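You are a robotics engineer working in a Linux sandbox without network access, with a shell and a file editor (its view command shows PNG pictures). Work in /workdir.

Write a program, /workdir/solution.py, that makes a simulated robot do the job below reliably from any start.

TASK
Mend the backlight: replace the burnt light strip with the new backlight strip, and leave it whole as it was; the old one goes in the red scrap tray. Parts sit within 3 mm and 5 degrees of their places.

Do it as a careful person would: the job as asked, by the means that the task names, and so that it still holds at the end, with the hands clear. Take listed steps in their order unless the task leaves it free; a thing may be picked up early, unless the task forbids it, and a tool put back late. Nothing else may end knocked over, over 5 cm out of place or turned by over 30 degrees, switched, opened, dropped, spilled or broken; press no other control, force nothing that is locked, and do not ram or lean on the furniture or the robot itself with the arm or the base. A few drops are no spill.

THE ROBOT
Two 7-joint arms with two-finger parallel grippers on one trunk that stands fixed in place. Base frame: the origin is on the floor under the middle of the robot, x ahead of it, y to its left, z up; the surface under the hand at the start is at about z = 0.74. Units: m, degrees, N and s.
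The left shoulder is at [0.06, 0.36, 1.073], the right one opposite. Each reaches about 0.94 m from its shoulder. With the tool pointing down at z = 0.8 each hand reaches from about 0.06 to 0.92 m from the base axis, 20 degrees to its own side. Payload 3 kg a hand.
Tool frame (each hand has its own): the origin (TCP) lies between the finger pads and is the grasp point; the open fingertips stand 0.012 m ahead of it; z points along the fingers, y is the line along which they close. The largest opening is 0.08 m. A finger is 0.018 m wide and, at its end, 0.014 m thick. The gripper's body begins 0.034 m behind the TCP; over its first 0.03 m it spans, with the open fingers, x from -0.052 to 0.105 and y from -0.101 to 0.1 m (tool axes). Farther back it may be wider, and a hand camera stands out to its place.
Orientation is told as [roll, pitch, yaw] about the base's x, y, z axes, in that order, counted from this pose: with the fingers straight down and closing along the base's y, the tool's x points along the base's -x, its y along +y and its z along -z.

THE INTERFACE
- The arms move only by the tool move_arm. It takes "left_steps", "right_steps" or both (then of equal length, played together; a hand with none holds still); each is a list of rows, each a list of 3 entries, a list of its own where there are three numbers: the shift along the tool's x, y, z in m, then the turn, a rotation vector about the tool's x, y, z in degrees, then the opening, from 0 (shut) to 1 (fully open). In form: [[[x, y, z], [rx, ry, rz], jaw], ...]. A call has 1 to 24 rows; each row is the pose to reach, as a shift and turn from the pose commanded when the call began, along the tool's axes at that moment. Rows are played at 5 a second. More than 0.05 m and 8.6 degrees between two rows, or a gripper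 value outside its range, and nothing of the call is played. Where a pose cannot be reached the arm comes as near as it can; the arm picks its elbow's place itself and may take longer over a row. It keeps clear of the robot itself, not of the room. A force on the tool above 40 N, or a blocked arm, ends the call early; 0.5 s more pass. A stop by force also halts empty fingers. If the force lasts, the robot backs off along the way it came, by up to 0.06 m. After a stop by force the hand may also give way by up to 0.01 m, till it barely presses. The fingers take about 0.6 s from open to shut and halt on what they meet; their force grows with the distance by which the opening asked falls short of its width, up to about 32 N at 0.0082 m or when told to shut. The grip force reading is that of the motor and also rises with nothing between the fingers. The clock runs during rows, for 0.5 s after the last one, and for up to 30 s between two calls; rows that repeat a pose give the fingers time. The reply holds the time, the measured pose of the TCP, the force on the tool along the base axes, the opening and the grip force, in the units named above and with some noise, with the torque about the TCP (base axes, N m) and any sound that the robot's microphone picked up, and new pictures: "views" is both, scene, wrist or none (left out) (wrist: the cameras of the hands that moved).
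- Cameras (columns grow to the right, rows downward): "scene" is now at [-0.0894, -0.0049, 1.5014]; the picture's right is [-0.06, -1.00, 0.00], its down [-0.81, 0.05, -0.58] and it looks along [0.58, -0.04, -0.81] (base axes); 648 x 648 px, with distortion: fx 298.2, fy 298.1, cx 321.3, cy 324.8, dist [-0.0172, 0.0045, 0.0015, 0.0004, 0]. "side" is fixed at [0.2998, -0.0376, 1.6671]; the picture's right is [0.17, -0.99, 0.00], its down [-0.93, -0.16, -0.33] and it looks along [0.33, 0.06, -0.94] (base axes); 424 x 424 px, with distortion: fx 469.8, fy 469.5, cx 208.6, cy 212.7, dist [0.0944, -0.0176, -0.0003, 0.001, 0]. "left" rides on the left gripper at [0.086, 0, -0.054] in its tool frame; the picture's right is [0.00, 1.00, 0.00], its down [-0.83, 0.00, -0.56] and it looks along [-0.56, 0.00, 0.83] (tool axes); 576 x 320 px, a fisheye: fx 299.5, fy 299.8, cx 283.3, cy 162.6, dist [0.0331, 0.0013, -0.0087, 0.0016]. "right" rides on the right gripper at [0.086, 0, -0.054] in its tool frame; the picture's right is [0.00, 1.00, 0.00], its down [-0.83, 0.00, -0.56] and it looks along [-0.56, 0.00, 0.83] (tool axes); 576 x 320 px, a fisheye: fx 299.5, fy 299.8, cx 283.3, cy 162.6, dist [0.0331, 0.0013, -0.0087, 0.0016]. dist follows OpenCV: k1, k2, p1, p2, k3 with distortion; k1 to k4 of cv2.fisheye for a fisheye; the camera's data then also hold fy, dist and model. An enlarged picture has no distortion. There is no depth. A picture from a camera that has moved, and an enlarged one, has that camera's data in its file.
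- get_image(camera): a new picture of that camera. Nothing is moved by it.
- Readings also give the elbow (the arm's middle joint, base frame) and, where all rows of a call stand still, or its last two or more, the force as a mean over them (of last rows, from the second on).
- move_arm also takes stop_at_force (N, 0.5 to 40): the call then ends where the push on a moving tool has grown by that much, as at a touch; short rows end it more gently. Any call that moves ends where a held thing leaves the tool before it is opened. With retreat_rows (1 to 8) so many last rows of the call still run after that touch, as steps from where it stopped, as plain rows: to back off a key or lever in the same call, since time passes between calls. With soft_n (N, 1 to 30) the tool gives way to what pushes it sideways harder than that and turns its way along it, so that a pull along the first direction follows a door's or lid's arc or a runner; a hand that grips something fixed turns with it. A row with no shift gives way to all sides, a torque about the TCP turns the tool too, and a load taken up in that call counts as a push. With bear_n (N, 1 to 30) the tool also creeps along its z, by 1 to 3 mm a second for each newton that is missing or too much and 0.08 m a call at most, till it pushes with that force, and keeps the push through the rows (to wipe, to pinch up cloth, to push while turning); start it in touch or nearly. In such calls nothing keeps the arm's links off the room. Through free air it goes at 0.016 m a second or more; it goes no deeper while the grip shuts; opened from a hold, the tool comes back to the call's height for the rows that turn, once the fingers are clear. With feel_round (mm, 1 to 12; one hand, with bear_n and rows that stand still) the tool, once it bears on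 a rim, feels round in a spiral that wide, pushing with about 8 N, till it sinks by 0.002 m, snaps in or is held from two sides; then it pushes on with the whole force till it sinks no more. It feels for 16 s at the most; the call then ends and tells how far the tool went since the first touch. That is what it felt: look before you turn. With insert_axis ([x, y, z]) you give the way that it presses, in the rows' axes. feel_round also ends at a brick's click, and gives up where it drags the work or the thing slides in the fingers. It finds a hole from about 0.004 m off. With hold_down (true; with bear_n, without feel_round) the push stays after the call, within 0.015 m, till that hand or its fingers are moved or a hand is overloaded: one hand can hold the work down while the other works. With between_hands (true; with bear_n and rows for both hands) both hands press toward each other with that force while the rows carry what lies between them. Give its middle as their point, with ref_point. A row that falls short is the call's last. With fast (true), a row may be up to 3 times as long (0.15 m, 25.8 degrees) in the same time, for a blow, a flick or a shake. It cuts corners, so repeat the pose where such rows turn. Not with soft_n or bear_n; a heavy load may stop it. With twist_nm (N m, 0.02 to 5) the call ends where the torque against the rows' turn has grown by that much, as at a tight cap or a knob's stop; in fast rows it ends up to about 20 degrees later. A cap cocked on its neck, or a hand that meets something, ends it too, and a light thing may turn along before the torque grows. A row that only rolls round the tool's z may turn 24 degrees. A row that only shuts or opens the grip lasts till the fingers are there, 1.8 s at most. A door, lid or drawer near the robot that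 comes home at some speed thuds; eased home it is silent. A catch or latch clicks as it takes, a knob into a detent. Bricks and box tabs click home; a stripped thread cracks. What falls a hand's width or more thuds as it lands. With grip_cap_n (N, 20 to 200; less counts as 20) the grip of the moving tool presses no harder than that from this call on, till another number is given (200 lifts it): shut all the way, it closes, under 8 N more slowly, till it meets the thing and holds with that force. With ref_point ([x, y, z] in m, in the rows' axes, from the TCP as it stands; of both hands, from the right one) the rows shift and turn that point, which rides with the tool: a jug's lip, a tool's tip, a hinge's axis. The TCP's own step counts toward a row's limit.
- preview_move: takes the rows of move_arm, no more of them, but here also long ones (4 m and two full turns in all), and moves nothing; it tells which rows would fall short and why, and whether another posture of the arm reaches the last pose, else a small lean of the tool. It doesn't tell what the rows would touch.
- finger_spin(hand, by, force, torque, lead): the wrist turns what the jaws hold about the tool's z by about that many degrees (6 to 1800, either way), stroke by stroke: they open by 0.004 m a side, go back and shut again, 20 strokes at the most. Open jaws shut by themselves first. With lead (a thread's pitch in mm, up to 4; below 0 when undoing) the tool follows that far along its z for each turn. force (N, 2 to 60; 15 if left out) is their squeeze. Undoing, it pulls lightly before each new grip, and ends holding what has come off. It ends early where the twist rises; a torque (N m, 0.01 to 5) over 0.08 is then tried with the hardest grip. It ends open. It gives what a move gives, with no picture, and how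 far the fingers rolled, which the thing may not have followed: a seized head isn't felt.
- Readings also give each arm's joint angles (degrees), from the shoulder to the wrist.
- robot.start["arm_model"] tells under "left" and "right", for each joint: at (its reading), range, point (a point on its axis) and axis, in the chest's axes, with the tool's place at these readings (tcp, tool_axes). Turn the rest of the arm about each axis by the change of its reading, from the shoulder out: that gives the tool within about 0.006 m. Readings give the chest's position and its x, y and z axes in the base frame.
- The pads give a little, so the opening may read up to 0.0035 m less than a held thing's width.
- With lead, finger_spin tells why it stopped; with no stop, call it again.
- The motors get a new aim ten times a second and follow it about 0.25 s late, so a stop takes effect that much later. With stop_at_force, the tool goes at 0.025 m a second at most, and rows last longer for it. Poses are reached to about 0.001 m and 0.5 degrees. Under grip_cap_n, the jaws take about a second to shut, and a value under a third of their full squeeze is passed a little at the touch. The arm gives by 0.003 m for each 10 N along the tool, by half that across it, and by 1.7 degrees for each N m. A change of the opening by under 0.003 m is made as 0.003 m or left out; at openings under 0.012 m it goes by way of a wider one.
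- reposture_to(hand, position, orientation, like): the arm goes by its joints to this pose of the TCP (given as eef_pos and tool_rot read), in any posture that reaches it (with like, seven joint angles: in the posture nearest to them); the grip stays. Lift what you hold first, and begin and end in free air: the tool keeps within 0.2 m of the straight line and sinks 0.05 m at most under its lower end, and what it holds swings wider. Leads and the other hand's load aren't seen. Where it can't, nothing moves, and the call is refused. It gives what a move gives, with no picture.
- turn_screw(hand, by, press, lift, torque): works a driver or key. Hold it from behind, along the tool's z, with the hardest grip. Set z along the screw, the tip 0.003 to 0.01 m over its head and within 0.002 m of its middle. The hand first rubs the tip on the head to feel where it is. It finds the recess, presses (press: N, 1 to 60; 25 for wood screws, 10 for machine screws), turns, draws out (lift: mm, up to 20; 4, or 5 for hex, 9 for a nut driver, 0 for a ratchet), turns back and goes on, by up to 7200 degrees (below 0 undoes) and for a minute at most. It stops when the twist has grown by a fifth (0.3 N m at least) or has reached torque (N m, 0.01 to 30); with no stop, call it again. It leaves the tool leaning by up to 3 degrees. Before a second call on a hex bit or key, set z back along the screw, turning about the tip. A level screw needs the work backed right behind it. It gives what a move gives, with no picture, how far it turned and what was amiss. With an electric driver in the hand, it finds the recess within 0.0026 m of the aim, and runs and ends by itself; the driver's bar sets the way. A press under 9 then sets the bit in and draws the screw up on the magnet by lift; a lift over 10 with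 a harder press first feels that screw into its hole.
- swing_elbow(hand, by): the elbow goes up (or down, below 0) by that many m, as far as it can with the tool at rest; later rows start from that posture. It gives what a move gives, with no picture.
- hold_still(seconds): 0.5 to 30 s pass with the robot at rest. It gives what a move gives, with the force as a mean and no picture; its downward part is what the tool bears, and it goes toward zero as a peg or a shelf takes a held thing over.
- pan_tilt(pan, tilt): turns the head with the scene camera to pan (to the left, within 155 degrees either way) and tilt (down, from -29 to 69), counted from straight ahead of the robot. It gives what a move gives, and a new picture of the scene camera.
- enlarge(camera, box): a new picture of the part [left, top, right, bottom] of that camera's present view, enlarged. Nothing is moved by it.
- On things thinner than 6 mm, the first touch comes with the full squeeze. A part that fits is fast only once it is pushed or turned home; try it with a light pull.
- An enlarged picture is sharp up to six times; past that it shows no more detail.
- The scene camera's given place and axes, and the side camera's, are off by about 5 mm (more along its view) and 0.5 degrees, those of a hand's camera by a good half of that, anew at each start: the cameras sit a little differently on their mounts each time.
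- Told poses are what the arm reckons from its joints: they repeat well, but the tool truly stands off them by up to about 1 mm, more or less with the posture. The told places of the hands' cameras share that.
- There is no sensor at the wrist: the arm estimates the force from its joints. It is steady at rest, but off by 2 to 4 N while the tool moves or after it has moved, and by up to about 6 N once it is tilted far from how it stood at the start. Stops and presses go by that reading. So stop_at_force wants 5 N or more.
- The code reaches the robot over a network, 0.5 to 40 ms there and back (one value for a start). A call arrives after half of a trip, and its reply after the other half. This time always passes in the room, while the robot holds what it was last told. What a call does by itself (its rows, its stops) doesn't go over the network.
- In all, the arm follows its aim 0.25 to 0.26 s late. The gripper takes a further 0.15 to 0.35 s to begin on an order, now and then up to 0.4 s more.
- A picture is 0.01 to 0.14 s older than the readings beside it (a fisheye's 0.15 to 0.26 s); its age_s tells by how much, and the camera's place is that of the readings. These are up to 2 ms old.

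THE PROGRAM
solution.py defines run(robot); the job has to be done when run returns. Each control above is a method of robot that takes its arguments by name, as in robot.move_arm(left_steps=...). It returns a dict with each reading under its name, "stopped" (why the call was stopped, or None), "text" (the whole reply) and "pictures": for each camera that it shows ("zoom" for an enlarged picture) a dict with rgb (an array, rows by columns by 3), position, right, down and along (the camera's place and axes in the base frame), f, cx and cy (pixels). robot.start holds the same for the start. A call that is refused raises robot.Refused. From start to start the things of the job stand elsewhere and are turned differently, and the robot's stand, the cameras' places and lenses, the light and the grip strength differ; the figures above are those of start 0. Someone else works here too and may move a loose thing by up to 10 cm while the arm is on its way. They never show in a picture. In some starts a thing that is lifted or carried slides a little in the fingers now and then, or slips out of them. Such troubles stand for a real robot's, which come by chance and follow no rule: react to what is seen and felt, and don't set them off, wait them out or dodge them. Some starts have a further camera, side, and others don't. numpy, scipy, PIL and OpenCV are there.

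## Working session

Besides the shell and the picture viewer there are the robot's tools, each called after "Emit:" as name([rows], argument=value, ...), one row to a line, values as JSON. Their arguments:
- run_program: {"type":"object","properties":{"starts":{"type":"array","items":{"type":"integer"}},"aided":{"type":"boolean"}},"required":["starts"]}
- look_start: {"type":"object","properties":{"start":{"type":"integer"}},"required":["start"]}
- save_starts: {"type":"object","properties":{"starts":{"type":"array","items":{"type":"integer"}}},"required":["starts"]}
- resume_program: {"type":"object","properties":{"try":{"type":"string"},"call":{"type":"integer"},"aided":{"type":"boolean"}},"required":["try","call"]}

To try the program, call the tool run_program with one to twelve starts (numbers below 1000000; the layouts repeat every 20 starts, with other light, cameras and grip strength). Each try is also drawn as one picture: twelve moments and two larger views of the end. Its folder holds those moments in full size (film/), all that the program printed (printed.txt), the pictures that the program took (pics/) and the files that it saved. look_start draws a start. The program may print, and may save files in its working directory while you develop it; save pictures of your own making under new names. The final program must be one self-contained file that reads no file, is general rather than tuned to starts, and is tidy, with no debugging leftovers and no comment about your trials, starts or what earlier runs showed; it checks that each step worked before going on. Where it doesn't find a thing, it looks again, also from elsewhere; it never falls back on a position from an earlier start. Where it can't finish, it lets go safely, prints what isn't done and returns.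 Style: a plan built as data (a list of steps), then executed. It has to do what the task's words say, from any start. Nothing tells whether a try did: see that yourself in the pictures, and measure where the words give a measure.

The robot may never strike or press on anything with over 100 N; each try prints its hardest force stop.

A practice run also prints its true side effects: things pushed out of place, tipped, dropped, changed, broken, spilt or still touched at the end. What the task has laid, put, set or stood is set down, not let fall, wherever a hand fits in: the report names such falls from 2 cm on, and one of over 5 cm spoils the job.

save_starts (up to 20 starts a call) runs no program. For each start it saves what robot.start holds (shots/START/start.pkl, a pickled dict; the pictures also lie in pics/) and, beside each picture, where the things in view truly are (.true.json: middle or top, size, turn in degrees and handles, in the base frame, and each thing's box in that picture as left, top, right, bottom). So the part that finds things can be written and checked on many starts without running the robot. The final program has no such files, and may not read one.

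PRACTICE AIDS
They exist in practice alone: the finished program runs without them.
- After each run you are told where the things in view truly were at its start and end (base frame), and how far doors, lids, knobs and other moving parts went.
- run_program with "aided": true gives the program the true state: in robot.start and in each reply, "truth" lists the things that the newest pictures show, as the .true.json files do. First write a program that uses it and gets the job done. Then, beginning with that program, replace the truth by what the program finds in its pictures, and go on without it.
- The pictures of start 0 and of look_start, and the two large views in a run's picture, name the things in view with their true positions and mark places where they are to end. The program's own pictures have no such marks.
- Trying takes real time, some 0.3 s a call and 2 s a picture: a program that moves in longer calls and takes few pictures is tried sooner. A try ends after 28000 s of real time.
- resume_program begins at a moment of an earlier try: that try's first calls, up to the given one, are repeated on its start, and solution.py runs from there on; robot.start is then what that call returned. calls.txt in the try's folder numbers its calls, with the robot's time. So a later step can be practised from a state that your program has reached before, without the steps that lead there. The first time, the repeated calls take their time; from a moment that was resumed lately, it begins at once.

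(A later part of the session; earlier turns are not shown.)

View /workdir/v/a.png

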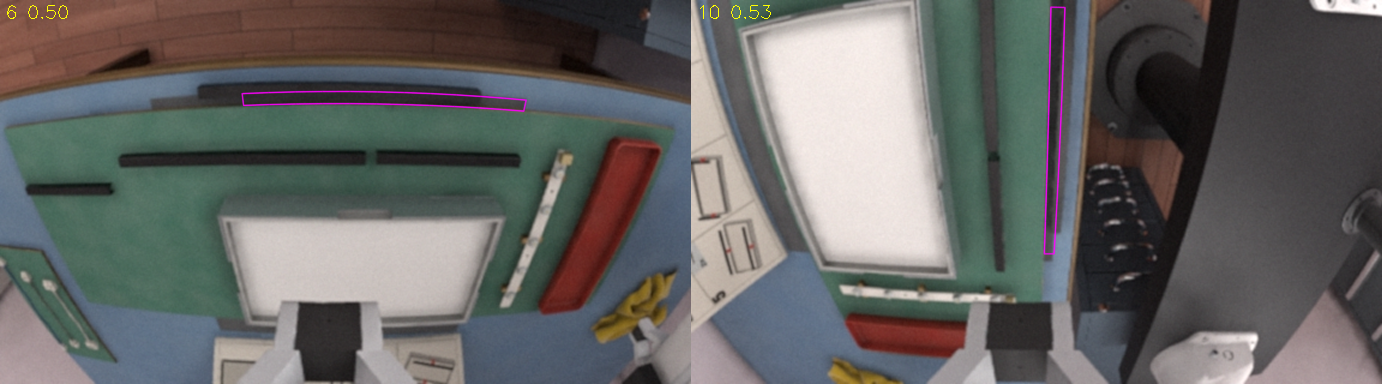

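```bash
cd /workdir && wc -l src/*.py && cat src/g_job.py | sed -n 1,420p
```

```text
   58 src/a_geom.py
  121 src/b_shapes.py
   61 src/c_view.py
  131 src/d_fit.py
  102 src/e_spot.py
  197 src/f_arm.py
  772 src/g_job.py
 1442 total


# ---------------------------------------------------------------- the parts

@dataclass(eq=False)
class Kind:
    """What parts of one kind have in common. Lengths in m."""
    shape: Shape
    widths: tuple           # the least and the most that the jaws read when they hold it
    entry: float            # how high over its seat it stays if it misses
    inside: float           # the height under which it has found its way in
    snap: float             # the hardest push that may be needed to snap it on; 0 if it is only laid in
    viewpoint: np.ndarray   # the tool's pose for a close look, in the axes of its grip
    pecks: list             # shifts along its x and y, in mm, to try when it misses its seat
    play: np.ndarray = None     # how far it may sit off its usual place in the fingers, if the hand's camera can tell
    leeway: float = 0.045   # how far to either side of its usual grip the fingers can take it
    dig: float = 0.0        # how much deeper than usual the fingers feel for one whose height is unsure
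    droop: float = 0.0      # how far it may hang down unseen
    leans: tuple = ()       # for a toppled one: how the hand leans to grip it, and to let it go so that it stands


ACROSS = [(0, 0), (0, 0), (1, 0), (-1, 0)]
AROUND = [(0, 0), (0, 1.2), (0, -1.2), (1.2, 0), (-1.2, 0)]
SHORT_OF = [(-0.4, 0), (-0.4, 0), (0, 1), (0, -1), (-1.2, 0), (0.8, 0)]
LONG = Kind(LONG_BAR, (0.01, 0.014), 0.009, 0.0065, 38, frame(0.08, 0, -0.06), ACROSS, spread_of(0.5, 0.1, 0.3, 1.5, 0.5, 0.2))
SHORT = replace(LONG, shape=SHORT_BAR, viewpoint=frame(0.02, 0, -0.05), play=spread_of(0.5, 2, 0.3, 1.5, 0.5, 0.2))
SHEET = Kind(DIFFUSER, (0.002, 0.006), 0.014, 0.003, 0, frame(-0.04, 0, -0.06), SHORT_OF, dig=0.016, droop=0.03)
LIGHT = Kind(STRIP, (0.0145, 0.0185), 0.008, 0.003, 0, frame(0.02, 0, -0.05), AROUND, spread_of(0.8, 1.5, 1.5, 1.5, 0.5, 0.5))
PIN_CAP = Kind(CAP, (0.0105, 0.0145), 0.0065, 0.0053, 16, frame(-0.056, 0, -0.07), AROUND, leeway=0.005, dig=0.006)
TOPPLED = [replace(PIN_CAP, widths=(0.0105, 0.0175), snap=0, leans=leans) for leans in ((42, -22), (-22, 42))]


@dataclass(eq=False)
class Part:
    name: str
    kind: Kind
    arm: Arm                    # the arm that handles it
    grip: np.ndarray            # the tool's pose in the part's axes
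    seat: np.ndarray = None     # its pose in the pan's axes
    park: np.ndarray = None     # where it waits, in the axes of the pan as first found
    hold: tuple = None          # where the other hand holds the pan down meanwhile: x, y, z
    offset: float = 0.0         # how far from its grip it is pulled off, to leave room for that hand
    pose: np.ndarray = None     # where it lies; None while it is seated or carried
    in_hand: np.ndarray = None  # its pose in the tool's axes while it is carried
    astray: bool = False        # whether its place, on the board or in the fingers, is unsure
    strayed: bool = False       # whether it has ever been astray, and so may lie on another side
    trail: list = ()            # the poses that it passed just before it slipped out of the fingers


def grip_for(arm, x, y, z):
    """A grip across a part's x, with the camera on the arm's own side. y counts toward that side."""
    return frame(x, y * arm.out, z, -90 * arm.out) @ DOWN


# ---------------------------------------------------------------- the job

BOARD = 0.748               # about how high the board is, till it has been felt
BOARD_EDGES = (-0.197, -0.477), (0.135, 0.41)       # in the axes of the pan as first found
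ATTEMPTS = 10               # at each step
CARRY = 0.049               # a carried part's foot over the board: just clear of the closed pan
CLEAR = 0.085               # an empty hand over the board
OPEN = 0.024                # the fingers on their way to a part
CAP_GRIP = 0, 0, 0.013      # in a support pin's axes
SOLES = np.array([(x, y, 12 - (abs(y) > 28) * (16 + (abs(y) - 28) / 0.6))       # their underside, and the gap between them
                  for x in range(-10, 11, 2) for y in range(-46, 47, 2)]) * MM
LOOKOUTS = [(0, 0, 0), (0, 0, 90), (0, 0.12, 0), (0, -0.12, 0), (0.12, 0, 0), (-0.12, 0, 0), (0, 0.3, 0), (0, -0.3, 0)]
HEIGHTS = 0, 0.015, 0.03, 0.044       # over the board, near which a dropped part may lie
SHIFTS = sorted(itertools.product(np.arange(-20, 21) * 0.006, np.arange(-25, 26) * 0.012), key=norm)


class Job:
    def __init__(self, robot):
        self.link = Link(robot)
        self.left, self.right = left, right = self.link.arms
        self.pan = self.bench = self.tray = self.rests = frame(0.6, 0, BOARD)
        self.bars = [
            Part('right rim bar', SHORT, right, grip_for(right, 0, 0, 0.0127), frame(0, -0.15125, 0.0313, -90),
                 frame(-0.105, -0.39), (0, 0.005, 0.0285)),
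            Part('left rim bar', SHORT, left, grip_for(left, 0, 0, 0.0127), frame(0, 0.15125, 0.0313, 90),
                 frame(-0.144, 0.09), (0, -0.005, 0.0285)),
            Part('near rim bar', LONG, right, grip_for(right, 0, 0, 0.0127), frame(-0.09125, 0, 0.0313),
                 frame(-0.144, -0.14), (-0.04, 0.065, 0.0285), 0.065),
            Part('far rim bar', LONG, right, grip_for(right, 0, 0, 0.0127), frame(0.09125, 0, 0.0313),
                 frame(-0.182, -0.03), (0.03, 0.065, 0.0285), 0.065)]
        self.diffuser = Part('diffuser', SHEET, right, grip_for(right, -0.0895, 0, 0.0152), frame(z=0.027), frame(0.04, -0.34))
        self.caps = [Part('left support pin', PIN_CAP, left, grip_for(left, *CAP_GRIP), park=frame(-0.182, 0.16)),
                     Part('right support pin', PIN_CAP, right, grip_for(right, *CAP_GRIP), park=frame(-0.098, -0.23))]
        self.burnt = Part('burnt strip', LIGHT, left, grip_for(left, 0, 0.026, 0.0085))
        self.new = Part('new strip', LIGHT, left, self.burnt.grip)
        self.parts = self.bars + [self.diffuser] + self.caps + [self.burnt, self.new]
        self.row = None

    # ---- what stands where

    @property
    def board(self):
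        return self.bench[2, 3]

    def other(self, arm):
        return self.right if arm is self.left else self.left

    def seated(self, part):
        return part.pose is None and part.in_hand is None and part.seat is not None

    def at_seat(self, part):
        """Whether a part is in its seat or right over it."""
        if part.seat is None:
            return False
        way = gap(self.pan @ part.seat, self.place_of(part))
        return norm(way[:2]) < 0.007 and (part.kind is PIN_CAP or abs(way[5]) < 2 * DEG)

    def place_of(self, part):
        if part.in_hand is not None:
            return part.arm.pose @ part.in_hand
        return self.pan @ part.seat if self.seated(part) else part.pose

    def placed(self, *but):
        """The parts whose place is known, as a list of (shape, pose)."""
        places = [(part, self.place_of(part)) for part in self.parts if part not in but]
        return [(part.kind.shape, pose) for part, pose in places if pose is not None]

    def fittings(self, shape, places):
        """What stays in the other rows of the open pan: a shape at some (y, z) of each, in the pan's axes."""
        rows = [] if self.seated(self.diffuser) else [x for x in ROWS if x != self.row]
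        return [(shape, frame(x * MM, y * MM, z * MM)) for x in rows for y, z in places]

    def surroundings(self, part):
        """All that is known to stand on the board, but for this part."""
        inside = self.fittings(STRIP, [(0, 9)]) + self.fittings(CAP, [(y, 11) for y in PINS])
        return (self.placed(part) + [(shape, self.pan @ pose) for shape, pose in inside]
                + [(PAN, self.pan), (TRAY, self.tray), (RESTS, self.rests)])

    def on_board(self, points):
        flat = apply(inv(self.bench), points)[..., :2]
        return np.all((flat > BOARD_EDGES[0]) & (flat < BOARD_EDGES[1]))

    def is_free(self, part, points):
        """Whether these points lie over all that surrounds a part."""
        return np.all(relief(points, self.surroundings(part), 0) < points[:, 2] + 0.0015)

    def lowest(self, part, grip):
        """How far over a pose the open fingers stay, round a part, if they are not to land on or grip anything else."""
        points, between = apply(grip, SOLES), np.abs(SOLES[:, 1]) < OPEN / 2
        needs = relief(points, self.surroundings(part), self.board) - points[:, 2]
        ground, ridge = needs[~between].max(), needs[between].max()
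        return ridge + 0.0015 if ridge > ground + 0.001 and part.kind is not LIGHT else ground - 0.001

    def has_room(self, part, pose):
        """Whether the open fingers can get round a part that lies at this pose."""
        return self.lowest(part, pose @ part.grip) < 0.003

    def best_grip(self, part):
        """The tool's pose that leaves the fingers most room round a loose part, as near to the usual one as may be."""
        ways = []
        for turn, share in itertools.product(range(-90, 90, 15) if part in self.caps else [0], np.linspace(-1, 1, 7)):
            grip = part.pose @ part.grip @ frame(yaw=turn) @ frame(share * part.kind.leeway)
            ways.append((max(self.lowest(part, grip) / MM, 0) + abs(turn) / 90 + abs(share) / 2, grip))
        grip = min(ways, key=lambda way: way[0])[1]
        return part.arm.handy(grip) if part in self.caps else grip

    def room_near(self, part, pose, sliding=False):
        """The nearest place to a pose where a part can lie and be gripped; with sliding, one that it can slide to.

        If there is none, it is that pose."""
        feet, shares = apply(pose, part.kind.shape.feet), np.linspace(1, 0.25, 12 if sliding else 1)
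        core = apply(pose, 0.8 * part.kind.shape.feet)
        for x, y in SHIFTS:
            if (self.on_board(core + (x, y, 0)) and self.has_room(part, frame(x, y) @ pose)
                    and all(self.is_free(part, feet + (x * share, y * share, 0)) for share in shares)):
                return frame(x, y) @ pose
        return pose

    def fit_pan(self, arm, view, spread):
        """Measure the pan by its edges, its pins and, from high enough, what closes it; tells whether it showed."""
        parts = [part for part in self.bars + [self.diffuser] if self.seated(part) and view.eye[2] > self.board + 0.15]
        group = [(SEATED_DIFFUSER if part is self.diffuser else part.kind.shape, part.seat) for part in parts]
        group = [(PAN, np.eye(4))] + group + self.fittings(CAP, [(y, 11) for y in PINS])
        pose, support = fit(view, group, self.pan, spread, self.placed(*parts))
        if support > 0.7:
            self.pan = level(pose, arm.board)
        return support > 0.7

    def fit_part(self, part, view, guess, spread):
        return fit(view, [(part.kind.shape, np.eye(4))], guess, spread, self.placed(part) + [(PAN, self.pan)])

    # ---- looking

    def over_pan(self, arm, x, y, z, turn=90):
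        """A tool pose in the pan's axes. y counts toward the arm's side; turn brings the camera round to that side."""
        return self.pan @ frame(x, y * arm.out, z, -turn * arm.out) @ DOWN

    def go_home(self, arm):
        home = self.bench @ frame(-0.02, 0.32 * arm.out, 0.17, -90 * arm.out) @ DOWN
        if norm(gap(arm.aim, home)) > 0.02:
            try:
                arm.travel(home, self.board + CLEAR)
            except Trouble:
                arm.unfold(home[2, 3])
            arm.swing(home)

    def overlook(self, arm, place, turn):
        """A view of a place from high above: by this arm, or by the other one if the place is well on that side.

        With no turn, the picture's width lies along the length of what has that place."""
        if (place[1, 3] - self.bench[1, 3]) * arm.out < -0.15:
            arm = self.other(arm)
        self.go_home(self.other(arm))
        goal = arm.handy(level(place, self.board + 0.28) @ frame(yaw=-turn * arm.out) @ DOWN) @ frame(0.05)
        goal[0, 3] = min(goal[0, 3], self.bench[0, 3] + 0.05)
        reach = goal[:2, 3] - arm.shoulder[:2]
        goal[:2, 3] = arm.shoulder[:2] + reach * np.clip(norm(reach), 0.35, 0.72) / norm(reach)
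        arm.travel(goal, self.board + CLEAR)
        return arm.look()

    def locate(self, name, shape, arm, near):
        """Look for a thing from above, first where it should be, then round about. Gives the view and the pose."""
        for x, y, turn in LOOKOUTS:
            centre = frame(x, y) @ near
            for _ in range(2):
                view = self.overlook(arm, centre, turn)
                pose, score = spot(view, shape, centre, [])
                if score < 0.25 or norm(gap(centre, pose)[:2]) < 0.04:
                    break
                centre = frame(*pose[:3, 3], yaw_of(near))
            if score > 0.45:
                return view, pose
        raise Trouble(f'the {name} is not to be seen')

    def resting(self, part, pose):
        """The poses in which a part may have come to rest at a place: on what is there, in its seat or half in it."""
        things, places, seats = self.surroundings(part), [pose], []
        way = np.full(6, np.inf) if part.seat is None else gap(self.pan @ part.seat, pose)
        if part is self.diffuser:
            things.append((LEDGE, self.pan))
            shifts = [(0, 0.004, -0.004) if abs(shift) < 0.012 else (shift,) for shift in way[:2]]
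            places += [self.pan @ frame(x, y) for x, y in itertools.product(*shifts) if abs(way[5]) < 5 * DEG]
        elif norm(way[:2]) < 0.015:
            seats = [self.pan @ part.seat]
        return [settle(part.kind.shape, place, things, self.board) for place in places] + seats

    def resting_at(self, part, poses, margin):
        """The ways for a part to rest at these poses that keep their height within a margin."""
        return [rest for pose in poses if self.on_board(pose[:3, 3])
                for rest in self.resting(part, pose) if abs(rest[2, 3] - pose[2, 3]) < margin]

    def candidates(self, part, view, centre):
        """Two lists of where a part that is astray may lie: by its colour, and by where it was lost."""
        shape, least = (BURNT_STRIP, 0.27) if part is self.burnt else (part.kind.shape, 0.45)
        spots = [spot(view, shape, level(centre, self.board + z), self.surroundings(part)) for z in HEIGHTS]
        spots = [plug_ahead(view, pose) if part.kind is LIGHT else pose for pose, score in spots if score > least]
        yield self.resting_at(part, spots, 0.012)
        yield [rest for pose in [part.pose, *part.trail] for rest in self.resting(part, pose)]

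    def sightings(self, part, view, centre):
        """The poses round a centre at which a view shows a part, the likeliest first."""
        shape, things = part.kind.shape, self.surroundings(part)
        twins = [(other, pose) for other, pose in things if other.patch[0] == shape.patch[0]]
        if part in self.caps:
            pose, score = spot(view, shape, frame(*centre[:2, 3], self.board + 0.006, yaw_of(self.bench)), twins)
            return [pose] if score > 0.32 and self.on_board(pose[:3, 3]) else []
        for guesses in self.candidates(part, view, centre):
            fits = [self.fit_part(part, view, guess, spread_of(4, 4, 0.5, 1, 2, 0.1)) for guess in guesses]
            poses = [pose for pose, support in sorted(fits, key=lambda result: -result[1])
                     if support > 0.6 and np.mean(relief(apply(pose, shape.feet), twins, 0) > 0) < 0.4]
            if poses:
                others = [view.in_line(poses[0], self.board + z) for z in HEIGHTS]
                return poses + self.resting(part, poses[0]) + self.resting_at(part, others, 0.004)
        return []

    def track_down(self, part):
        """Look for a part that is astray, first where it was lost, then round about. Gives the likely poses."""
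        for x, y, turn in LOOKOUTS:
            centre = frame(x, y) @ part.pose
            poses = self.sightings(part, self.overlook(part.arm, centre, turn), centre)
            if poses:
                return poses
        raise Trouble(f'the {part.name} is not to be seen')

    def close_view(self, part, pose):
        self.go_home(self.other(part.arm))
        part.arm.opening = OPEN
        part.arm.travel(level(pose) @ part.grip @ part.kind.viewpoint, self.board + CLEAR)
        return part.arm.look()

    def measure_cap(self, cap):
        """Measure a loose support pin by its outline. One that has toppled goes to the arm that can stand it up."""
        near = pose = self.track_down(cap)[0] if cap.astray else cap.pose
        view, was_astray, cap.astray = self.close_view(cap, near), cap.astray, True
        patch = blue_patch(view, apply(near, (0, 0, 0.0075)))
        if patch is None:
            raise Trouble(f'the {cap.name} is not where it was')
        for _ in range(2):
            x, y, tip = stance(view, patch, pose)
            ground = relief(np.array([(x, y, 0)]), self.surroundings(cap), self.board)[0]
            pose = frame(x, y, min(ground, self.board + 0.016), yaw_of(self.bench) if tip is None else (tip + 90) % 180 - 90)
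        if norm(gap(near, pose)[:2]) > 0.012:
            raise Trouble(f'the {cap.name} is not where it was')
        cap.kind = PIN_CAP if tip is None else TOPPLED[not -90 <= tip < 90]
        cap.pose, cap.astray = pose, was_astray or tip is not None
        if tip is not None and cap.arm is not self.diffuser.arm:
            self.hand_over(cap, self.diffuser.arm)
            self.measure_cap(cap)

    def measure(self, part):
        """Measure from close by where a loose part lies."""
        if part in self.caps:
            return self.measure_cap(part)
        guesses = self.track_down(part) if part.astray else [part.pose]
        along = 0.5 if part in self.bars else 3         # a bar's open end shows two edges
        spread = spread_of(3, 3, 0.5, 0.5, 1, 0.1) if part.astray else spread_of(3, along, 0.2, 0.1, 1.5)
        view = self.close_view(part, guesses[0])
        pose, support = best_of(self.fit_part(part, view, guess, spread) for guess in guesses)
        ends = (bar_ends_show(view, part.kind.shape, pose) if part in self.bars
                else ends_show(view, part.kind.shape, pose, self.placed(part) + [(PAN, self.pan)]))
        if support < 0.5 or not (part.astray or ends):
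            part.astray = True
            raise Trouble(f'the {part.name} is not where it was')
        part.pose = pose if part.astray else level(pose)

    def take_stock(self):
        """See whether any of the parts that wait on the board has been moved."""
        for part in self.parts:
            if part.pose is not None and part.park is not None and not part.astray:
                with suppress(Trouble):
                    pose = self.track_down(part)[0]
                    if norm(gap(part.pose, pose)[:2]) > 0.008:
                        part.pose, part.astray = pose, True

    def take_turn(self, arm):
        """Send the other arm away, and measure the pan with this one."""
        self.pan, self.bench = level(self.pan, arm.board), level(self.bench, arm.board)
        x, y, turn = (-0.025, 0.065, 45) if self.seated(self.diffuser) else (0, 0.11, 90)
        for _ in range(3):
            self.go_home(self.other(arm))
            arm.travel(self.over_pan(arm, x, y, 0.125, turn), self.board + CLEAR)
            if self.fit_pan(arm, arm.look(), spread_of(3, 3, 0.2, 0.03, 1.2)):
                return
            view, self.pan = self.locate('pan', PAN if self.seated(self.diffuser) else OPEN_PAN, arm, self.pan)
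            self.fit_pan(arm, view, spread_of(6, 6, 0.2, 0.03, 2))
        raise Trouble('the pan cannot be measured')

    # ---- handling one part

    def grip_on(self, part):
        return part.grip @ frame(part.offset if self.at_seat(part) else 0)

    def close_on(self, part, grip, lowest=0.0, dig=0.0):
        """Come down on a part with the open hand to a pose, feel on by up to dig or stop short at lowest, and grip."""
        arm, depth = part.arm, min(dig, -min(lowest, 0.0065))
        arm.glide(raised(grip, max(0.022, lowest + 0.006)))
        if arm.touch(raised(grip, max(-depth, 0)), 10, 0.025):
            if arm.pose[2, 3] > grip[2, 3] + max(part.kind.dig, 0.008):
                raise Trouble(f'something is in the way of gripping the {part.name}')
        elif depth > MM:
            arm.touch(raised(grip, -depth))
        arm.set_jaws(0)
        if not part.kind.widths[0] < arm.width < part.kind.widths[1]:
            raise Trouble(f'the {part.name} is not between the fingers')

    def take_along(self, part, gripped_at):
        """From now on the gripped part rides with the hand."""
        grip = self.grip_on(part)
        x, _, z = gap(gripped_at, self.place_of(part) @ grip)[:3]
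        part.in_hand, part.pose, part.trail = frame(x, 0, z) @ inv(grip), None, ()
        self.link.sounds = ''

    def rest_on_pan(self, arm, x, y, z):
        """Touch the pan with shut fingers, leaning toward the shoulder for reach. Gives the push read in free air."""
        place = self.pan @ frame(x, y, z + 0.0128)
        away = (place[:3, 3] - arm.shoulder) * [1, 1, 0]
        lean = np.cross(away / norm(away), [0, 0, 1]) * np.interp(norm(away), [0.6, 0.8], [7, 12]) * DEG
        goal = frame(*place[:3, 3]) @ nudge(np.r_[0, 0, 0, lean]) @ frame(yaw=yaw_of(place) - 90 * arm.out) @ DOWN
        arm.opening = 0
        arm.swing(frame(0, 0.06 * arm.out, 0.08) @ goal)
        arm.glide(raised(goal, 0.03))
        arm.glide(raised(goal, 0.006), 0.06, rest=2)
        free = arm.push
        if not arm.touch(raised(goal, -0.006), 6):
            raise Trouble('there is nothing to hold down')
        return free

    def pull_off(self, part):
        """Pull a gripped push fit off the pan, while the other hand holds that down as hard as it needs."""
        arm, helper = part.arm, self.other(part.arm)
        unloaded = self.rest_on_pan(helper, *part.hold)
        gripped_at, start, free = arm.pose, arm.pose[2, 3], arm.push
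        self.link.sounds = ''
        for _ in range(45):
            rise, pull, press = arm.pose[2, 3] - start, free - arm.push, helper.push - unloaded
            if 'pop' in self.link.sounds or rise > 0.008 and pull < 3:
                self.take_along(part, gripped_at)
                helper.move(raised(helper.pose, 0.02), 0.05, bump=True)
                return self.go_home(helper)
            if rise > 0.018:
                break
            if press < 8 or rise > 0.0015 and press < min(2 * pull + 6, 32):
                helper.move(raised(helper.aim, -0.001), 0.01, rest=2, bump=True)
            else:
                arm.move(raised(arm.aim, 0.001), 0.005, rest=1, bump=True)
        arm.move(raised(arm.aim, start - arm.aim[2, 3]), 0.015)
        raise Trouble(f'the {part.name} does not come off')

    def take_out(self, part):
        """Grip a part that is in its seat, and free it."""
        arm, grip = part.arm, self.place_of(part) @ self.grip_on(part)
        arm.opening = OPEN
        if part.kind.snap:
            arm.swing(raised(grip, 0.08))
            self.close_on(part, grip)
            self.pull_off(part)
        else:
            arm.travel(raised(grip, 0.08), self.board + CLEAR)
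            self.close_on(part, grip)
            self.take_along(part, arm.pose)

    def hand_over(self, cap, arm):
        cap.arm, cap.grip = arm, grip_for(arm, *CAP_GRIP)

    def press_on(self, part, aside=0.0):
        """Touch the top of a loose part with shut fingers, in its middle or so far aside along its x."""
```

```bash
cd /workdir && cat src/g_job.py | sed -n 420,772p
```

```text
        """Touch the top of a loose part with shut fingers, in its middle or so far aside along its x."""
        arm, height = part.arm, relief(np.zeros((1, 3)), [(part.kind.shape, np.eye(4))], 0)[0]
        top = arm.handy(level(part.pose) @ frame(aside, 0, height + 0.012) @ DOWN)
        arm.opening = 0
        arm.travel(raised(top, 0.012), self.board + CLEAR)
        arm.touch(raised(top, -0.006), 6)

    def drag(self, part, place):
        """Slide a loose part to a place, under the fingertips."""
        arm, shift = part.arm, (place - part.pose)[:2, 3]
        self.press_on(part)
        arm.move(frame(*shift * (1 + 0.004 / max(norm(shift), MM))) @ arm.aim, 0.03, bump=True, bear_n=8)
        self.link.lose_aims()
        part.pose, part.trail = frame(*shift) @ part.pose, ()

    def pick_up(self, part):
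        """Grip a loose part, or slide it clear if the fingers have no room. One that was astray stays so till it is set down."""
        self.measure(part)
        arm, rough, part.astray = part.arm, part.astray or not self.has_room(part, part.pose), True
        if part.kind.snap and self.at_seat(part):
            part.pose = self.pan @ part.seat
            self.take_out(part)
        else:
            grip = self.best_grip(part) if rough else part.pose @ part.grip
            lowest = self.lowest(part, grip)
            if lowest > 0.0065 and part not in self.caps:
                place = self.room_near(part, raised(part.pose, 0.002), sliding=True)
                if norm((place - part.pose)[:2, 3]) > MM:
                    self.drag(part, place)
                    raise Trouble(f'the {part.name} had to be slid clear first')
            if part.park is None:
                part.park = inv(self.bench) @ level(part.pose)
            arm.glide(raised(grip, 0.055))
            self.close_on(part, grip, lowest, part.kind.dig * rough)
            self.take_along(part, arm.pose)
        part.astray = rough
        if rough:
            part.strayed = True
            arm.glide(raised(arm.aim, 0.02), 0.04)

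    def check_hold(self, part):
        """Make sure that a carried part is still in the fingers, and measure how it sits there. Gives the view."""
        view = part.arm.look()
        if part.kind.snap and self.link.snapped:
            raise Trouble(f'the {part.name} has snapped on to the pan')
        if part.arm.width < part.kind.widths[0]:
            raise Trouble(f'the {part.name} has left the fingers')
        if part.kind.play is not None:
            held, slid = (self.fit_part(part, view, raised(self.place_of(part), -slide), part.kind.play) for slide in (0, 0.005))
            pose, support = slid if slid[1] > held[1] + 0.1 else held
            if support > 0.5:
                part.in_hand = inv(part.arm.pose) @ pose
            else:
                part.astray = True
        return view

    def bring(self, part, pose, speed=0.1):
        part.arm.glide(pose @ inv(part.in_hand), speed)

    def lift(self, part):
        """Lift a carried part just clear of the pan. Gives whether it had to rise."""
        sag = 0.15 * abs(part.in_hand[0, 3]) if part in self.bars else part.kind.droop
        here, height = part.arm.aim @ part.in_hand, self.board + CARRY + sag + 0.025 * part.astray
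        low = here[2, 3] < height - 0.002
        if low:
            self.bring(part, level(here, height), 0.05)
        return low

    def carry(self, part, goal):
        """Bring a carried part over its goal. Gives the view from there."""
        if self.lift(part):
            self.check_hold(part)
            self.lift(part)
        self.bring(part, level(goal, (part.arm.aim @ part.in_hand)[2, 3]))
        return self.check_hold(part)

    def let_go(self, part, pose):
        """Open the fingers from a part, which then lies at this pose or, with none, is seated."""
        part.pose, part.in_hand = pose, None
        part.arm.set_jaws(OPEN)
        part.arm.glide(raised(part.arm.aim, 0.03), 0.08)

    def set_down(self, part, goal):
        """Lower a carried part to a pose under it till it touches, and let it go."""
        arm = part.arm
        self.bring(part, level(goal, self.board + CARRY - 0.005), 0.05)
        if not arm.touch(raised(goal, 0.008) @ inv(part.in_hand), 10, 0.025):
            arm.touch(raised(goal, -0.012) @ inv(part.in_hand))
        part.astray = self.place_of(part)[2, 3] > goal[2, 3] + 0.008
        self.let_go(part, level(self.place_of(part), goal[2, 3]))

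    def tip_over(self, cap):
        """Grip a toppled support pin with the hand leaning one way, and let it go with the hand leaning the other."""
        arm = cap.arm
        for lean, opening in zip(cap.kind.leans, (0, OPEN)):
            goal = cap.pose @ cap.grip @ frame(pitch=lean)
            arm.glide(raised(goal, 0.032))
            arm.glide(raised(goal, 0.01), 0.05)
            arm.touch(raised(goal, -0.002))
            arm.move(raised(arm.aim, 0.001), 0.02, bump=True)
            arm.set_jaws(opening)
            arm.glide(raised(arm.aim, 0.03), 0.05)

    def stand_up(self, cap):
        """Lay a toppled support pin on the parked diffuser, where the hand has room to lean, and right it there."""
        place = level(self.diffuser.pose) @ frame(0, -0.015, 0.002)
        for _ in range(5):
            self.carry(cap, place)
            self.set_down(cap, place)
            cap.astray = True
            self.measure(cap)
            if cap.kind.leans and abs(gap(place, cap.pose)[5]) < 25 * DEG:
                self.tip_over(cap)
            self.pick_up(cap)
            if not cap.kind.leans:
                return
        raise Trouble(f'the {cap.name} does not stay upright')

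    def roll_over(self, bar):
        """Lay a bar on the seated diffuser, and roll it on to its next side with the fingertips on its edge."""
        place = self.pan @ frame(z=0.029, yaw=yaw_of(bar.seat))
        self.carry(bar, place)
        self.set_down(bar, place)
        bar.astray = True
        self.press_on(bar, 0.011)
        bar.arm.move(frame(*place[:3, :3] @ (0.017, 0, -0.008)) @ bar.arm.aim, 0.015, bump=True)

    def push_home(self, part):
        """Press a push fit on till it snaps. A bar that is down but off along its length takes once it is slid."""
        arm, free = part.arm, part.arm.push
        for _ in range(14):
            if self.link.snapped or arm.push - free > part.kind.snap:
                break
            if arm.move(raised(arm.aim, -0.0015), 0.008, rest=1, bump=True)['stopped']:
                break
        down = raised(arm.pose, -0.0005)
        for slide in (0, -2, 2, -4.5, 4.5):
            if part in self.bars and not self.link.snapped:
                arm.move(down @ frame(slide * MM), 0.01, rest=1, bump=True)

    def peck(self, part, goal):
        """Lower a carried part to a pose under it; tells whether it went home there."""
        arm, kind = part.arm, part.kind
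        self.bring(part, raised(goal, max(kind.entry + 0.007, self.place_of(part)[2, 3] - goal[2, 3] - 0.02)), 0.05)
        self.bring(part, raised(goal, kind.entry + 0.002), 0.015)
        width = arm.width
        arm.touch(raised(goal, -0.003) @ inv(part.in_hand), 6, 0.007)
        entered = (self.place_of(part) @ part.grip)[2, 3] - (goal @ part.grip)[2, 3] < kind.inside
        if not kind.snap:
            return entered and arm.width < width + 0.0002       # one that is caught at its far side pries the jaws apart
        if entered:
            self.push_home(part)
        if not self.link.snapped:                               # it may yet take as the push comes off
            arm.move(raised(arm.pose, 0.004), 0.015, rest=1, bump=True)
        return self.link.snapped

    def seat_part(self, part):
        """Bring a carried part into its seat."""
        arm = part.arm
        aside = frame(0.014 * np.sign(inv(part.seat)[0, 3])) if part in self.bars else np.eye(4)
        for x, y in part.kind.pecks:
            view = self.carry(part, self.pan @ part.seat @ aside)
            if part.astray:
                raise Trouble(f'the {part.name} sits askew in the fingers')
            if part is not self.diffuser and not self.fit_pan(arm, view, spread_of(1, 1, 0.6, 0.03, 0.3)):
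                raise Trouble('the pan is not where it was')
            if self.peck(part, self.pan @ part.seat @ frame(x * MM, y * MM)):
                arm.move(raised(arm.aim, arm.pose[2, 3] - arm.aim[2, 3]), 0.02, bump=True)
                return self.let_go(part, None)
        if part in self.bars and part.strayed:
            self.roll_over(part)
        raise Trouble(f'the {part.name} does not go into its seat')

    def feel_diffuser(self, arm, x, y, turn):
        """Touch the diffuser with shut fingers. Gives how high the board is if the diffuser lies flat in the pan."""
        arm.opening = 0
        arm.travel(self.over_pan(arm, x, y, 0.07, turn), self.board + CLEAR)
        if not arm.touch(raised(arm.aim, -0.06), 6):
            raise Trouble('the diffuser is not to be felt')
        return arm.pose[2, 3] - 0.0408

    # ---- the steps; each one goes on from whatever state an attempt before it has left

    def survey(self):
        """With the arms aside, find the pan, the tray and the new strip roughly with the head's camera."""
        for arm in (self.left, self.right):
            arm.opening = 0
            arm.glide(frame(0.45, 0.45 * arm.out, 1.0) @ DOWN)
        for pan, tilt in ((0, 50), (-25, 45), (25, 45)):
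            view = View(self.link.call('pan_tilt', pan=pan, tilt=tilt)['pictures']['scene'])
            pose, score = spot(view, PAN, frame(0.6, 0, BOARD), [], 0.5)
            if score > 0.6:
                self.pan = self.bench = pose
                break
        self.tray = spot(view, TRAY, self.pan @ frame(yaw=90), [], 0.55)[0]
        self.new.pose = spot(view, STRIP, self.pan @ frame(z=0.01, yaw=90), [(PAN, self.pan)], 0.5)[0]

    def calibrate_camera(self, arm):
        """Feel how high the closed pan is, then learn the camera's true place from three views of it."""
        self.pan = self.locate('pan', PAN, arm, self.pan)[1]
        self.go_home(self.other(arm))
        self.pan = level(self.pan, self.feel_diffuser(arm, -0.02, 0.07, 0))
        arm.fix, views = np.eye(4), []
        for x, y, turn in ((-0.04, 0.05, 0), (0, 0.11, 90), (0.03, 0.07, 175)):
            arm.travel(self.over_pan(arm, x, y, 0.15, turn), self.board + CLEAR)
            views.append(arm.look())
        fix, pose, support = calibrate(views, [(bar.kind.shape, bar.seat) for bar in self.bars], self.pan)
        if support < 0.7:
            raise Trouble('the pan is not where it was')
        arm.fix = fix
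        self.pan = self.bench = level(pose)
        arm.board = self.board
        self.take_turn(arm)

    def find_new_strip(self):
        view, pose = self.locate('new strip', STRIP, self.new.arm, level(self.new.pose, self.board + 0.01))
        self.new.pose = self.rests = plug_ahead(view, pose)

    def set_aside(self, part):
        if self.seated(part):
            self.take_turn(part.arm)
            self.take_out(part)
        elif part.astray and part.in_hand is None:
            self.pick_up(part)
        if part.in_hand is None:
            return
        if part.kind.leans:
            self.stand_up(part)
        goal = self.room_near(part, self.bench @ part.park)
        self.carry(part, goal)
        self.set_down(part, goal)
        if part in self.caps:
            self.hand_over(part, self.link.arms[self.caps.index(part)])

    def find_burnt_strip(self):
        """The burnt strip is the one that has yellowed."""
        for turn in (90, 0):
            view = self.overlook(self.left, self.pan, turn)
            tints = [yellowness(view, self.pan, [(x, y, 11) for y in (-84, -78, -72, 16, 26, 36)]) for x in ROWS]
            if max(tints) > np.median(tints) + 0.05:
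                break
        else:
            raise Trouble('no strip looks burnt')
        self.row = x = ROWS[np.argmax(tints)]
        self.burnt.seat = self.new.seat = frame(x * MM, 0, 0.009)
        for cap, y, lens in zip(self.caps, PINS, (-52, 104)):
            cap.seat, cap.hold = frame(x * MM, y * MM, 0.011), (x * MM, lens * MM, 0.0155)

    def scrap(self, part):
        """Lay a part in the tray, and make sure that it lies inside."""
        if part.in_hand is not None:
            (self.set_aside if part.astray else self.seat_part)(part)
        self.tray = self.locate('tray', TRAY, part.arm, level(self.tray, self.board))[1]
        goal = raised(self.tray, 0.004)
        part.park = inv(self.bench) @ goal
        if self.seated(part):
            self.take_turn(part.arm)
            self.take_out(part)
        else:
            self.pick_up(part)
        if fit(self.carry(part, goal), [(TRAY, np.eye(4))], self.tray, spread_of(3, 3, 1, 0.1, 1), self.placed())[1] < 0.5:
            raise Trouble('the tray is not where it was')
        self.set_down(part, goal)
        view, self.tray = self.locate('tray', TRAY, part.arm, self.tray)
        pose, score = spot(view, STRIP, raised(self.tray, 0.004), [(STRIP, self.new.pose)])
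        ends = apply(inv(self.tray) @ pose, [(0, -0.132, 0), (0, 0.132, 0)])
        if score < 0.4 or np.any(np.abs(ends[:, :2]) > (0.036, 0.152)):
            part.astray = True
            raise Trouble(f'the {part.name} is not in the tray')

    def put_in(self, part):
        if part.in_hand is not None or part.astray and part.park is not None:
            self.set_aside(part)
        if not self.seated(part):
            self.take_turn(part.arm)
            self.pick_up(part)
            if part.astray:
                raise Trouble(f'the {part.name} has to be laid straight first')
            self.seat_part(part)
        if part is self.diffuser and self.feel_diffuser(part.arm, 0, 0, 90) > self.board + 0.0035:
            part.pose, part.astray = self.pan @ part.seat, True
            raise Trouble('the diffuser does not lie flat')

    def finish(self):
        """Look the closed pan over, and draw both hands back."""
        self.take_turn(self.right)
        self.go_home(self.right)

    def plan(self):
        """The steps of the job: what each is for, its action and that action's arguments."""
        return ([('find the things', self.survey)]
                + [(f'calibrate the {arm.side} camera', self.calibrate_camera, arm) for arm in (self.right, self.left)]
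                + [('find the new strip', self.find_new_strip)]
                + [(f'take off the {part.name}', self.set_aside, part) for part in self.bars + [self.diffuser]]
                + [('find the burnt strip', self.find_burnt_strip)]
                + [(f'take off the {cap.name}', self.set_aside, cap) for cap in self.caps]
                + [('scrap the burnt strip', self.scrap, self.burnt)]
                + [(f'put in the {part.name}', self.put_in, part)
                   for part in [self.new] + self.caps[::-1] + [self.diffuser] + self.bars[::-1]]
                + [('look the backlight over', self.finish)])

    # ---- when something goes wrong

    def stand_back(self):
        """Note a part that has snapped on or left the fingers, and take the hands that carry nothing out of the work."""
        self.link.call('hold_still', seconds=1)
        for part in self.parts:
            if part.in_hand is not None and part.kind.snap and self.link.snapped:
                part.arm.touch(self.pan @ part.seat @ inv(part.in_hand))
                self.let_go(part, None)
            elif part.in_hand is not None and part.arm.width < part.kind.widths[0]:
                part.trail = [level(pose @ part.in_hand) for pose in part.arm.trail()]
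                part.pose, part.in_hand, part.astray = level(self.place_of(part)), None, True
        idle = [arm for arm in self.link.arms if not any(part.arm is arm and part.in_hand is not None for part in self.parts)]
        for arm in idle:
            if arm.width > 0.002:
                arm.set_jaws(OPEN)
            arm.unfold(self.board + CLEAR)
        for arm in idle:
            self.go_home(arm)

    def carry_out(self, name, action, *arguments):
        """Do a step, starting it anew when it goes wrong; tells whether it got done."""
        for attempt in range(ATTEMPTS):
            try:
                if attempt:
                    self.stand_back()
                if attempt % 4 == 3 and all(part.in_hand is None for part in self.parts):
                    self.take_stock()
                action(*arguments)
                return True
            except (Trouble, self.link.robot.Refused) as trouble:
                print(f'Could not {name}: {trouble}.')
        return False

    def give_up(self):
        """Set down what is held, and draw the hands back."""
        self.stand_back()
        for part in self.parts:
            if part.in_hand is not None:
                self.set_aside(part)
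        for arm in (self.left, self.right):
            arm.rise_to(self.board + 2 * CLEAR)


def run(robot):
    job = Job(robot)
    steps = job.plan()
    while steps and job.carry_out(*steps[0]):
        steps.pop(0)
    if steps:
        job.carry_out('let go', job.give_up)
        print('Not done:', '; '.join(name for name, *_ in steps))
```

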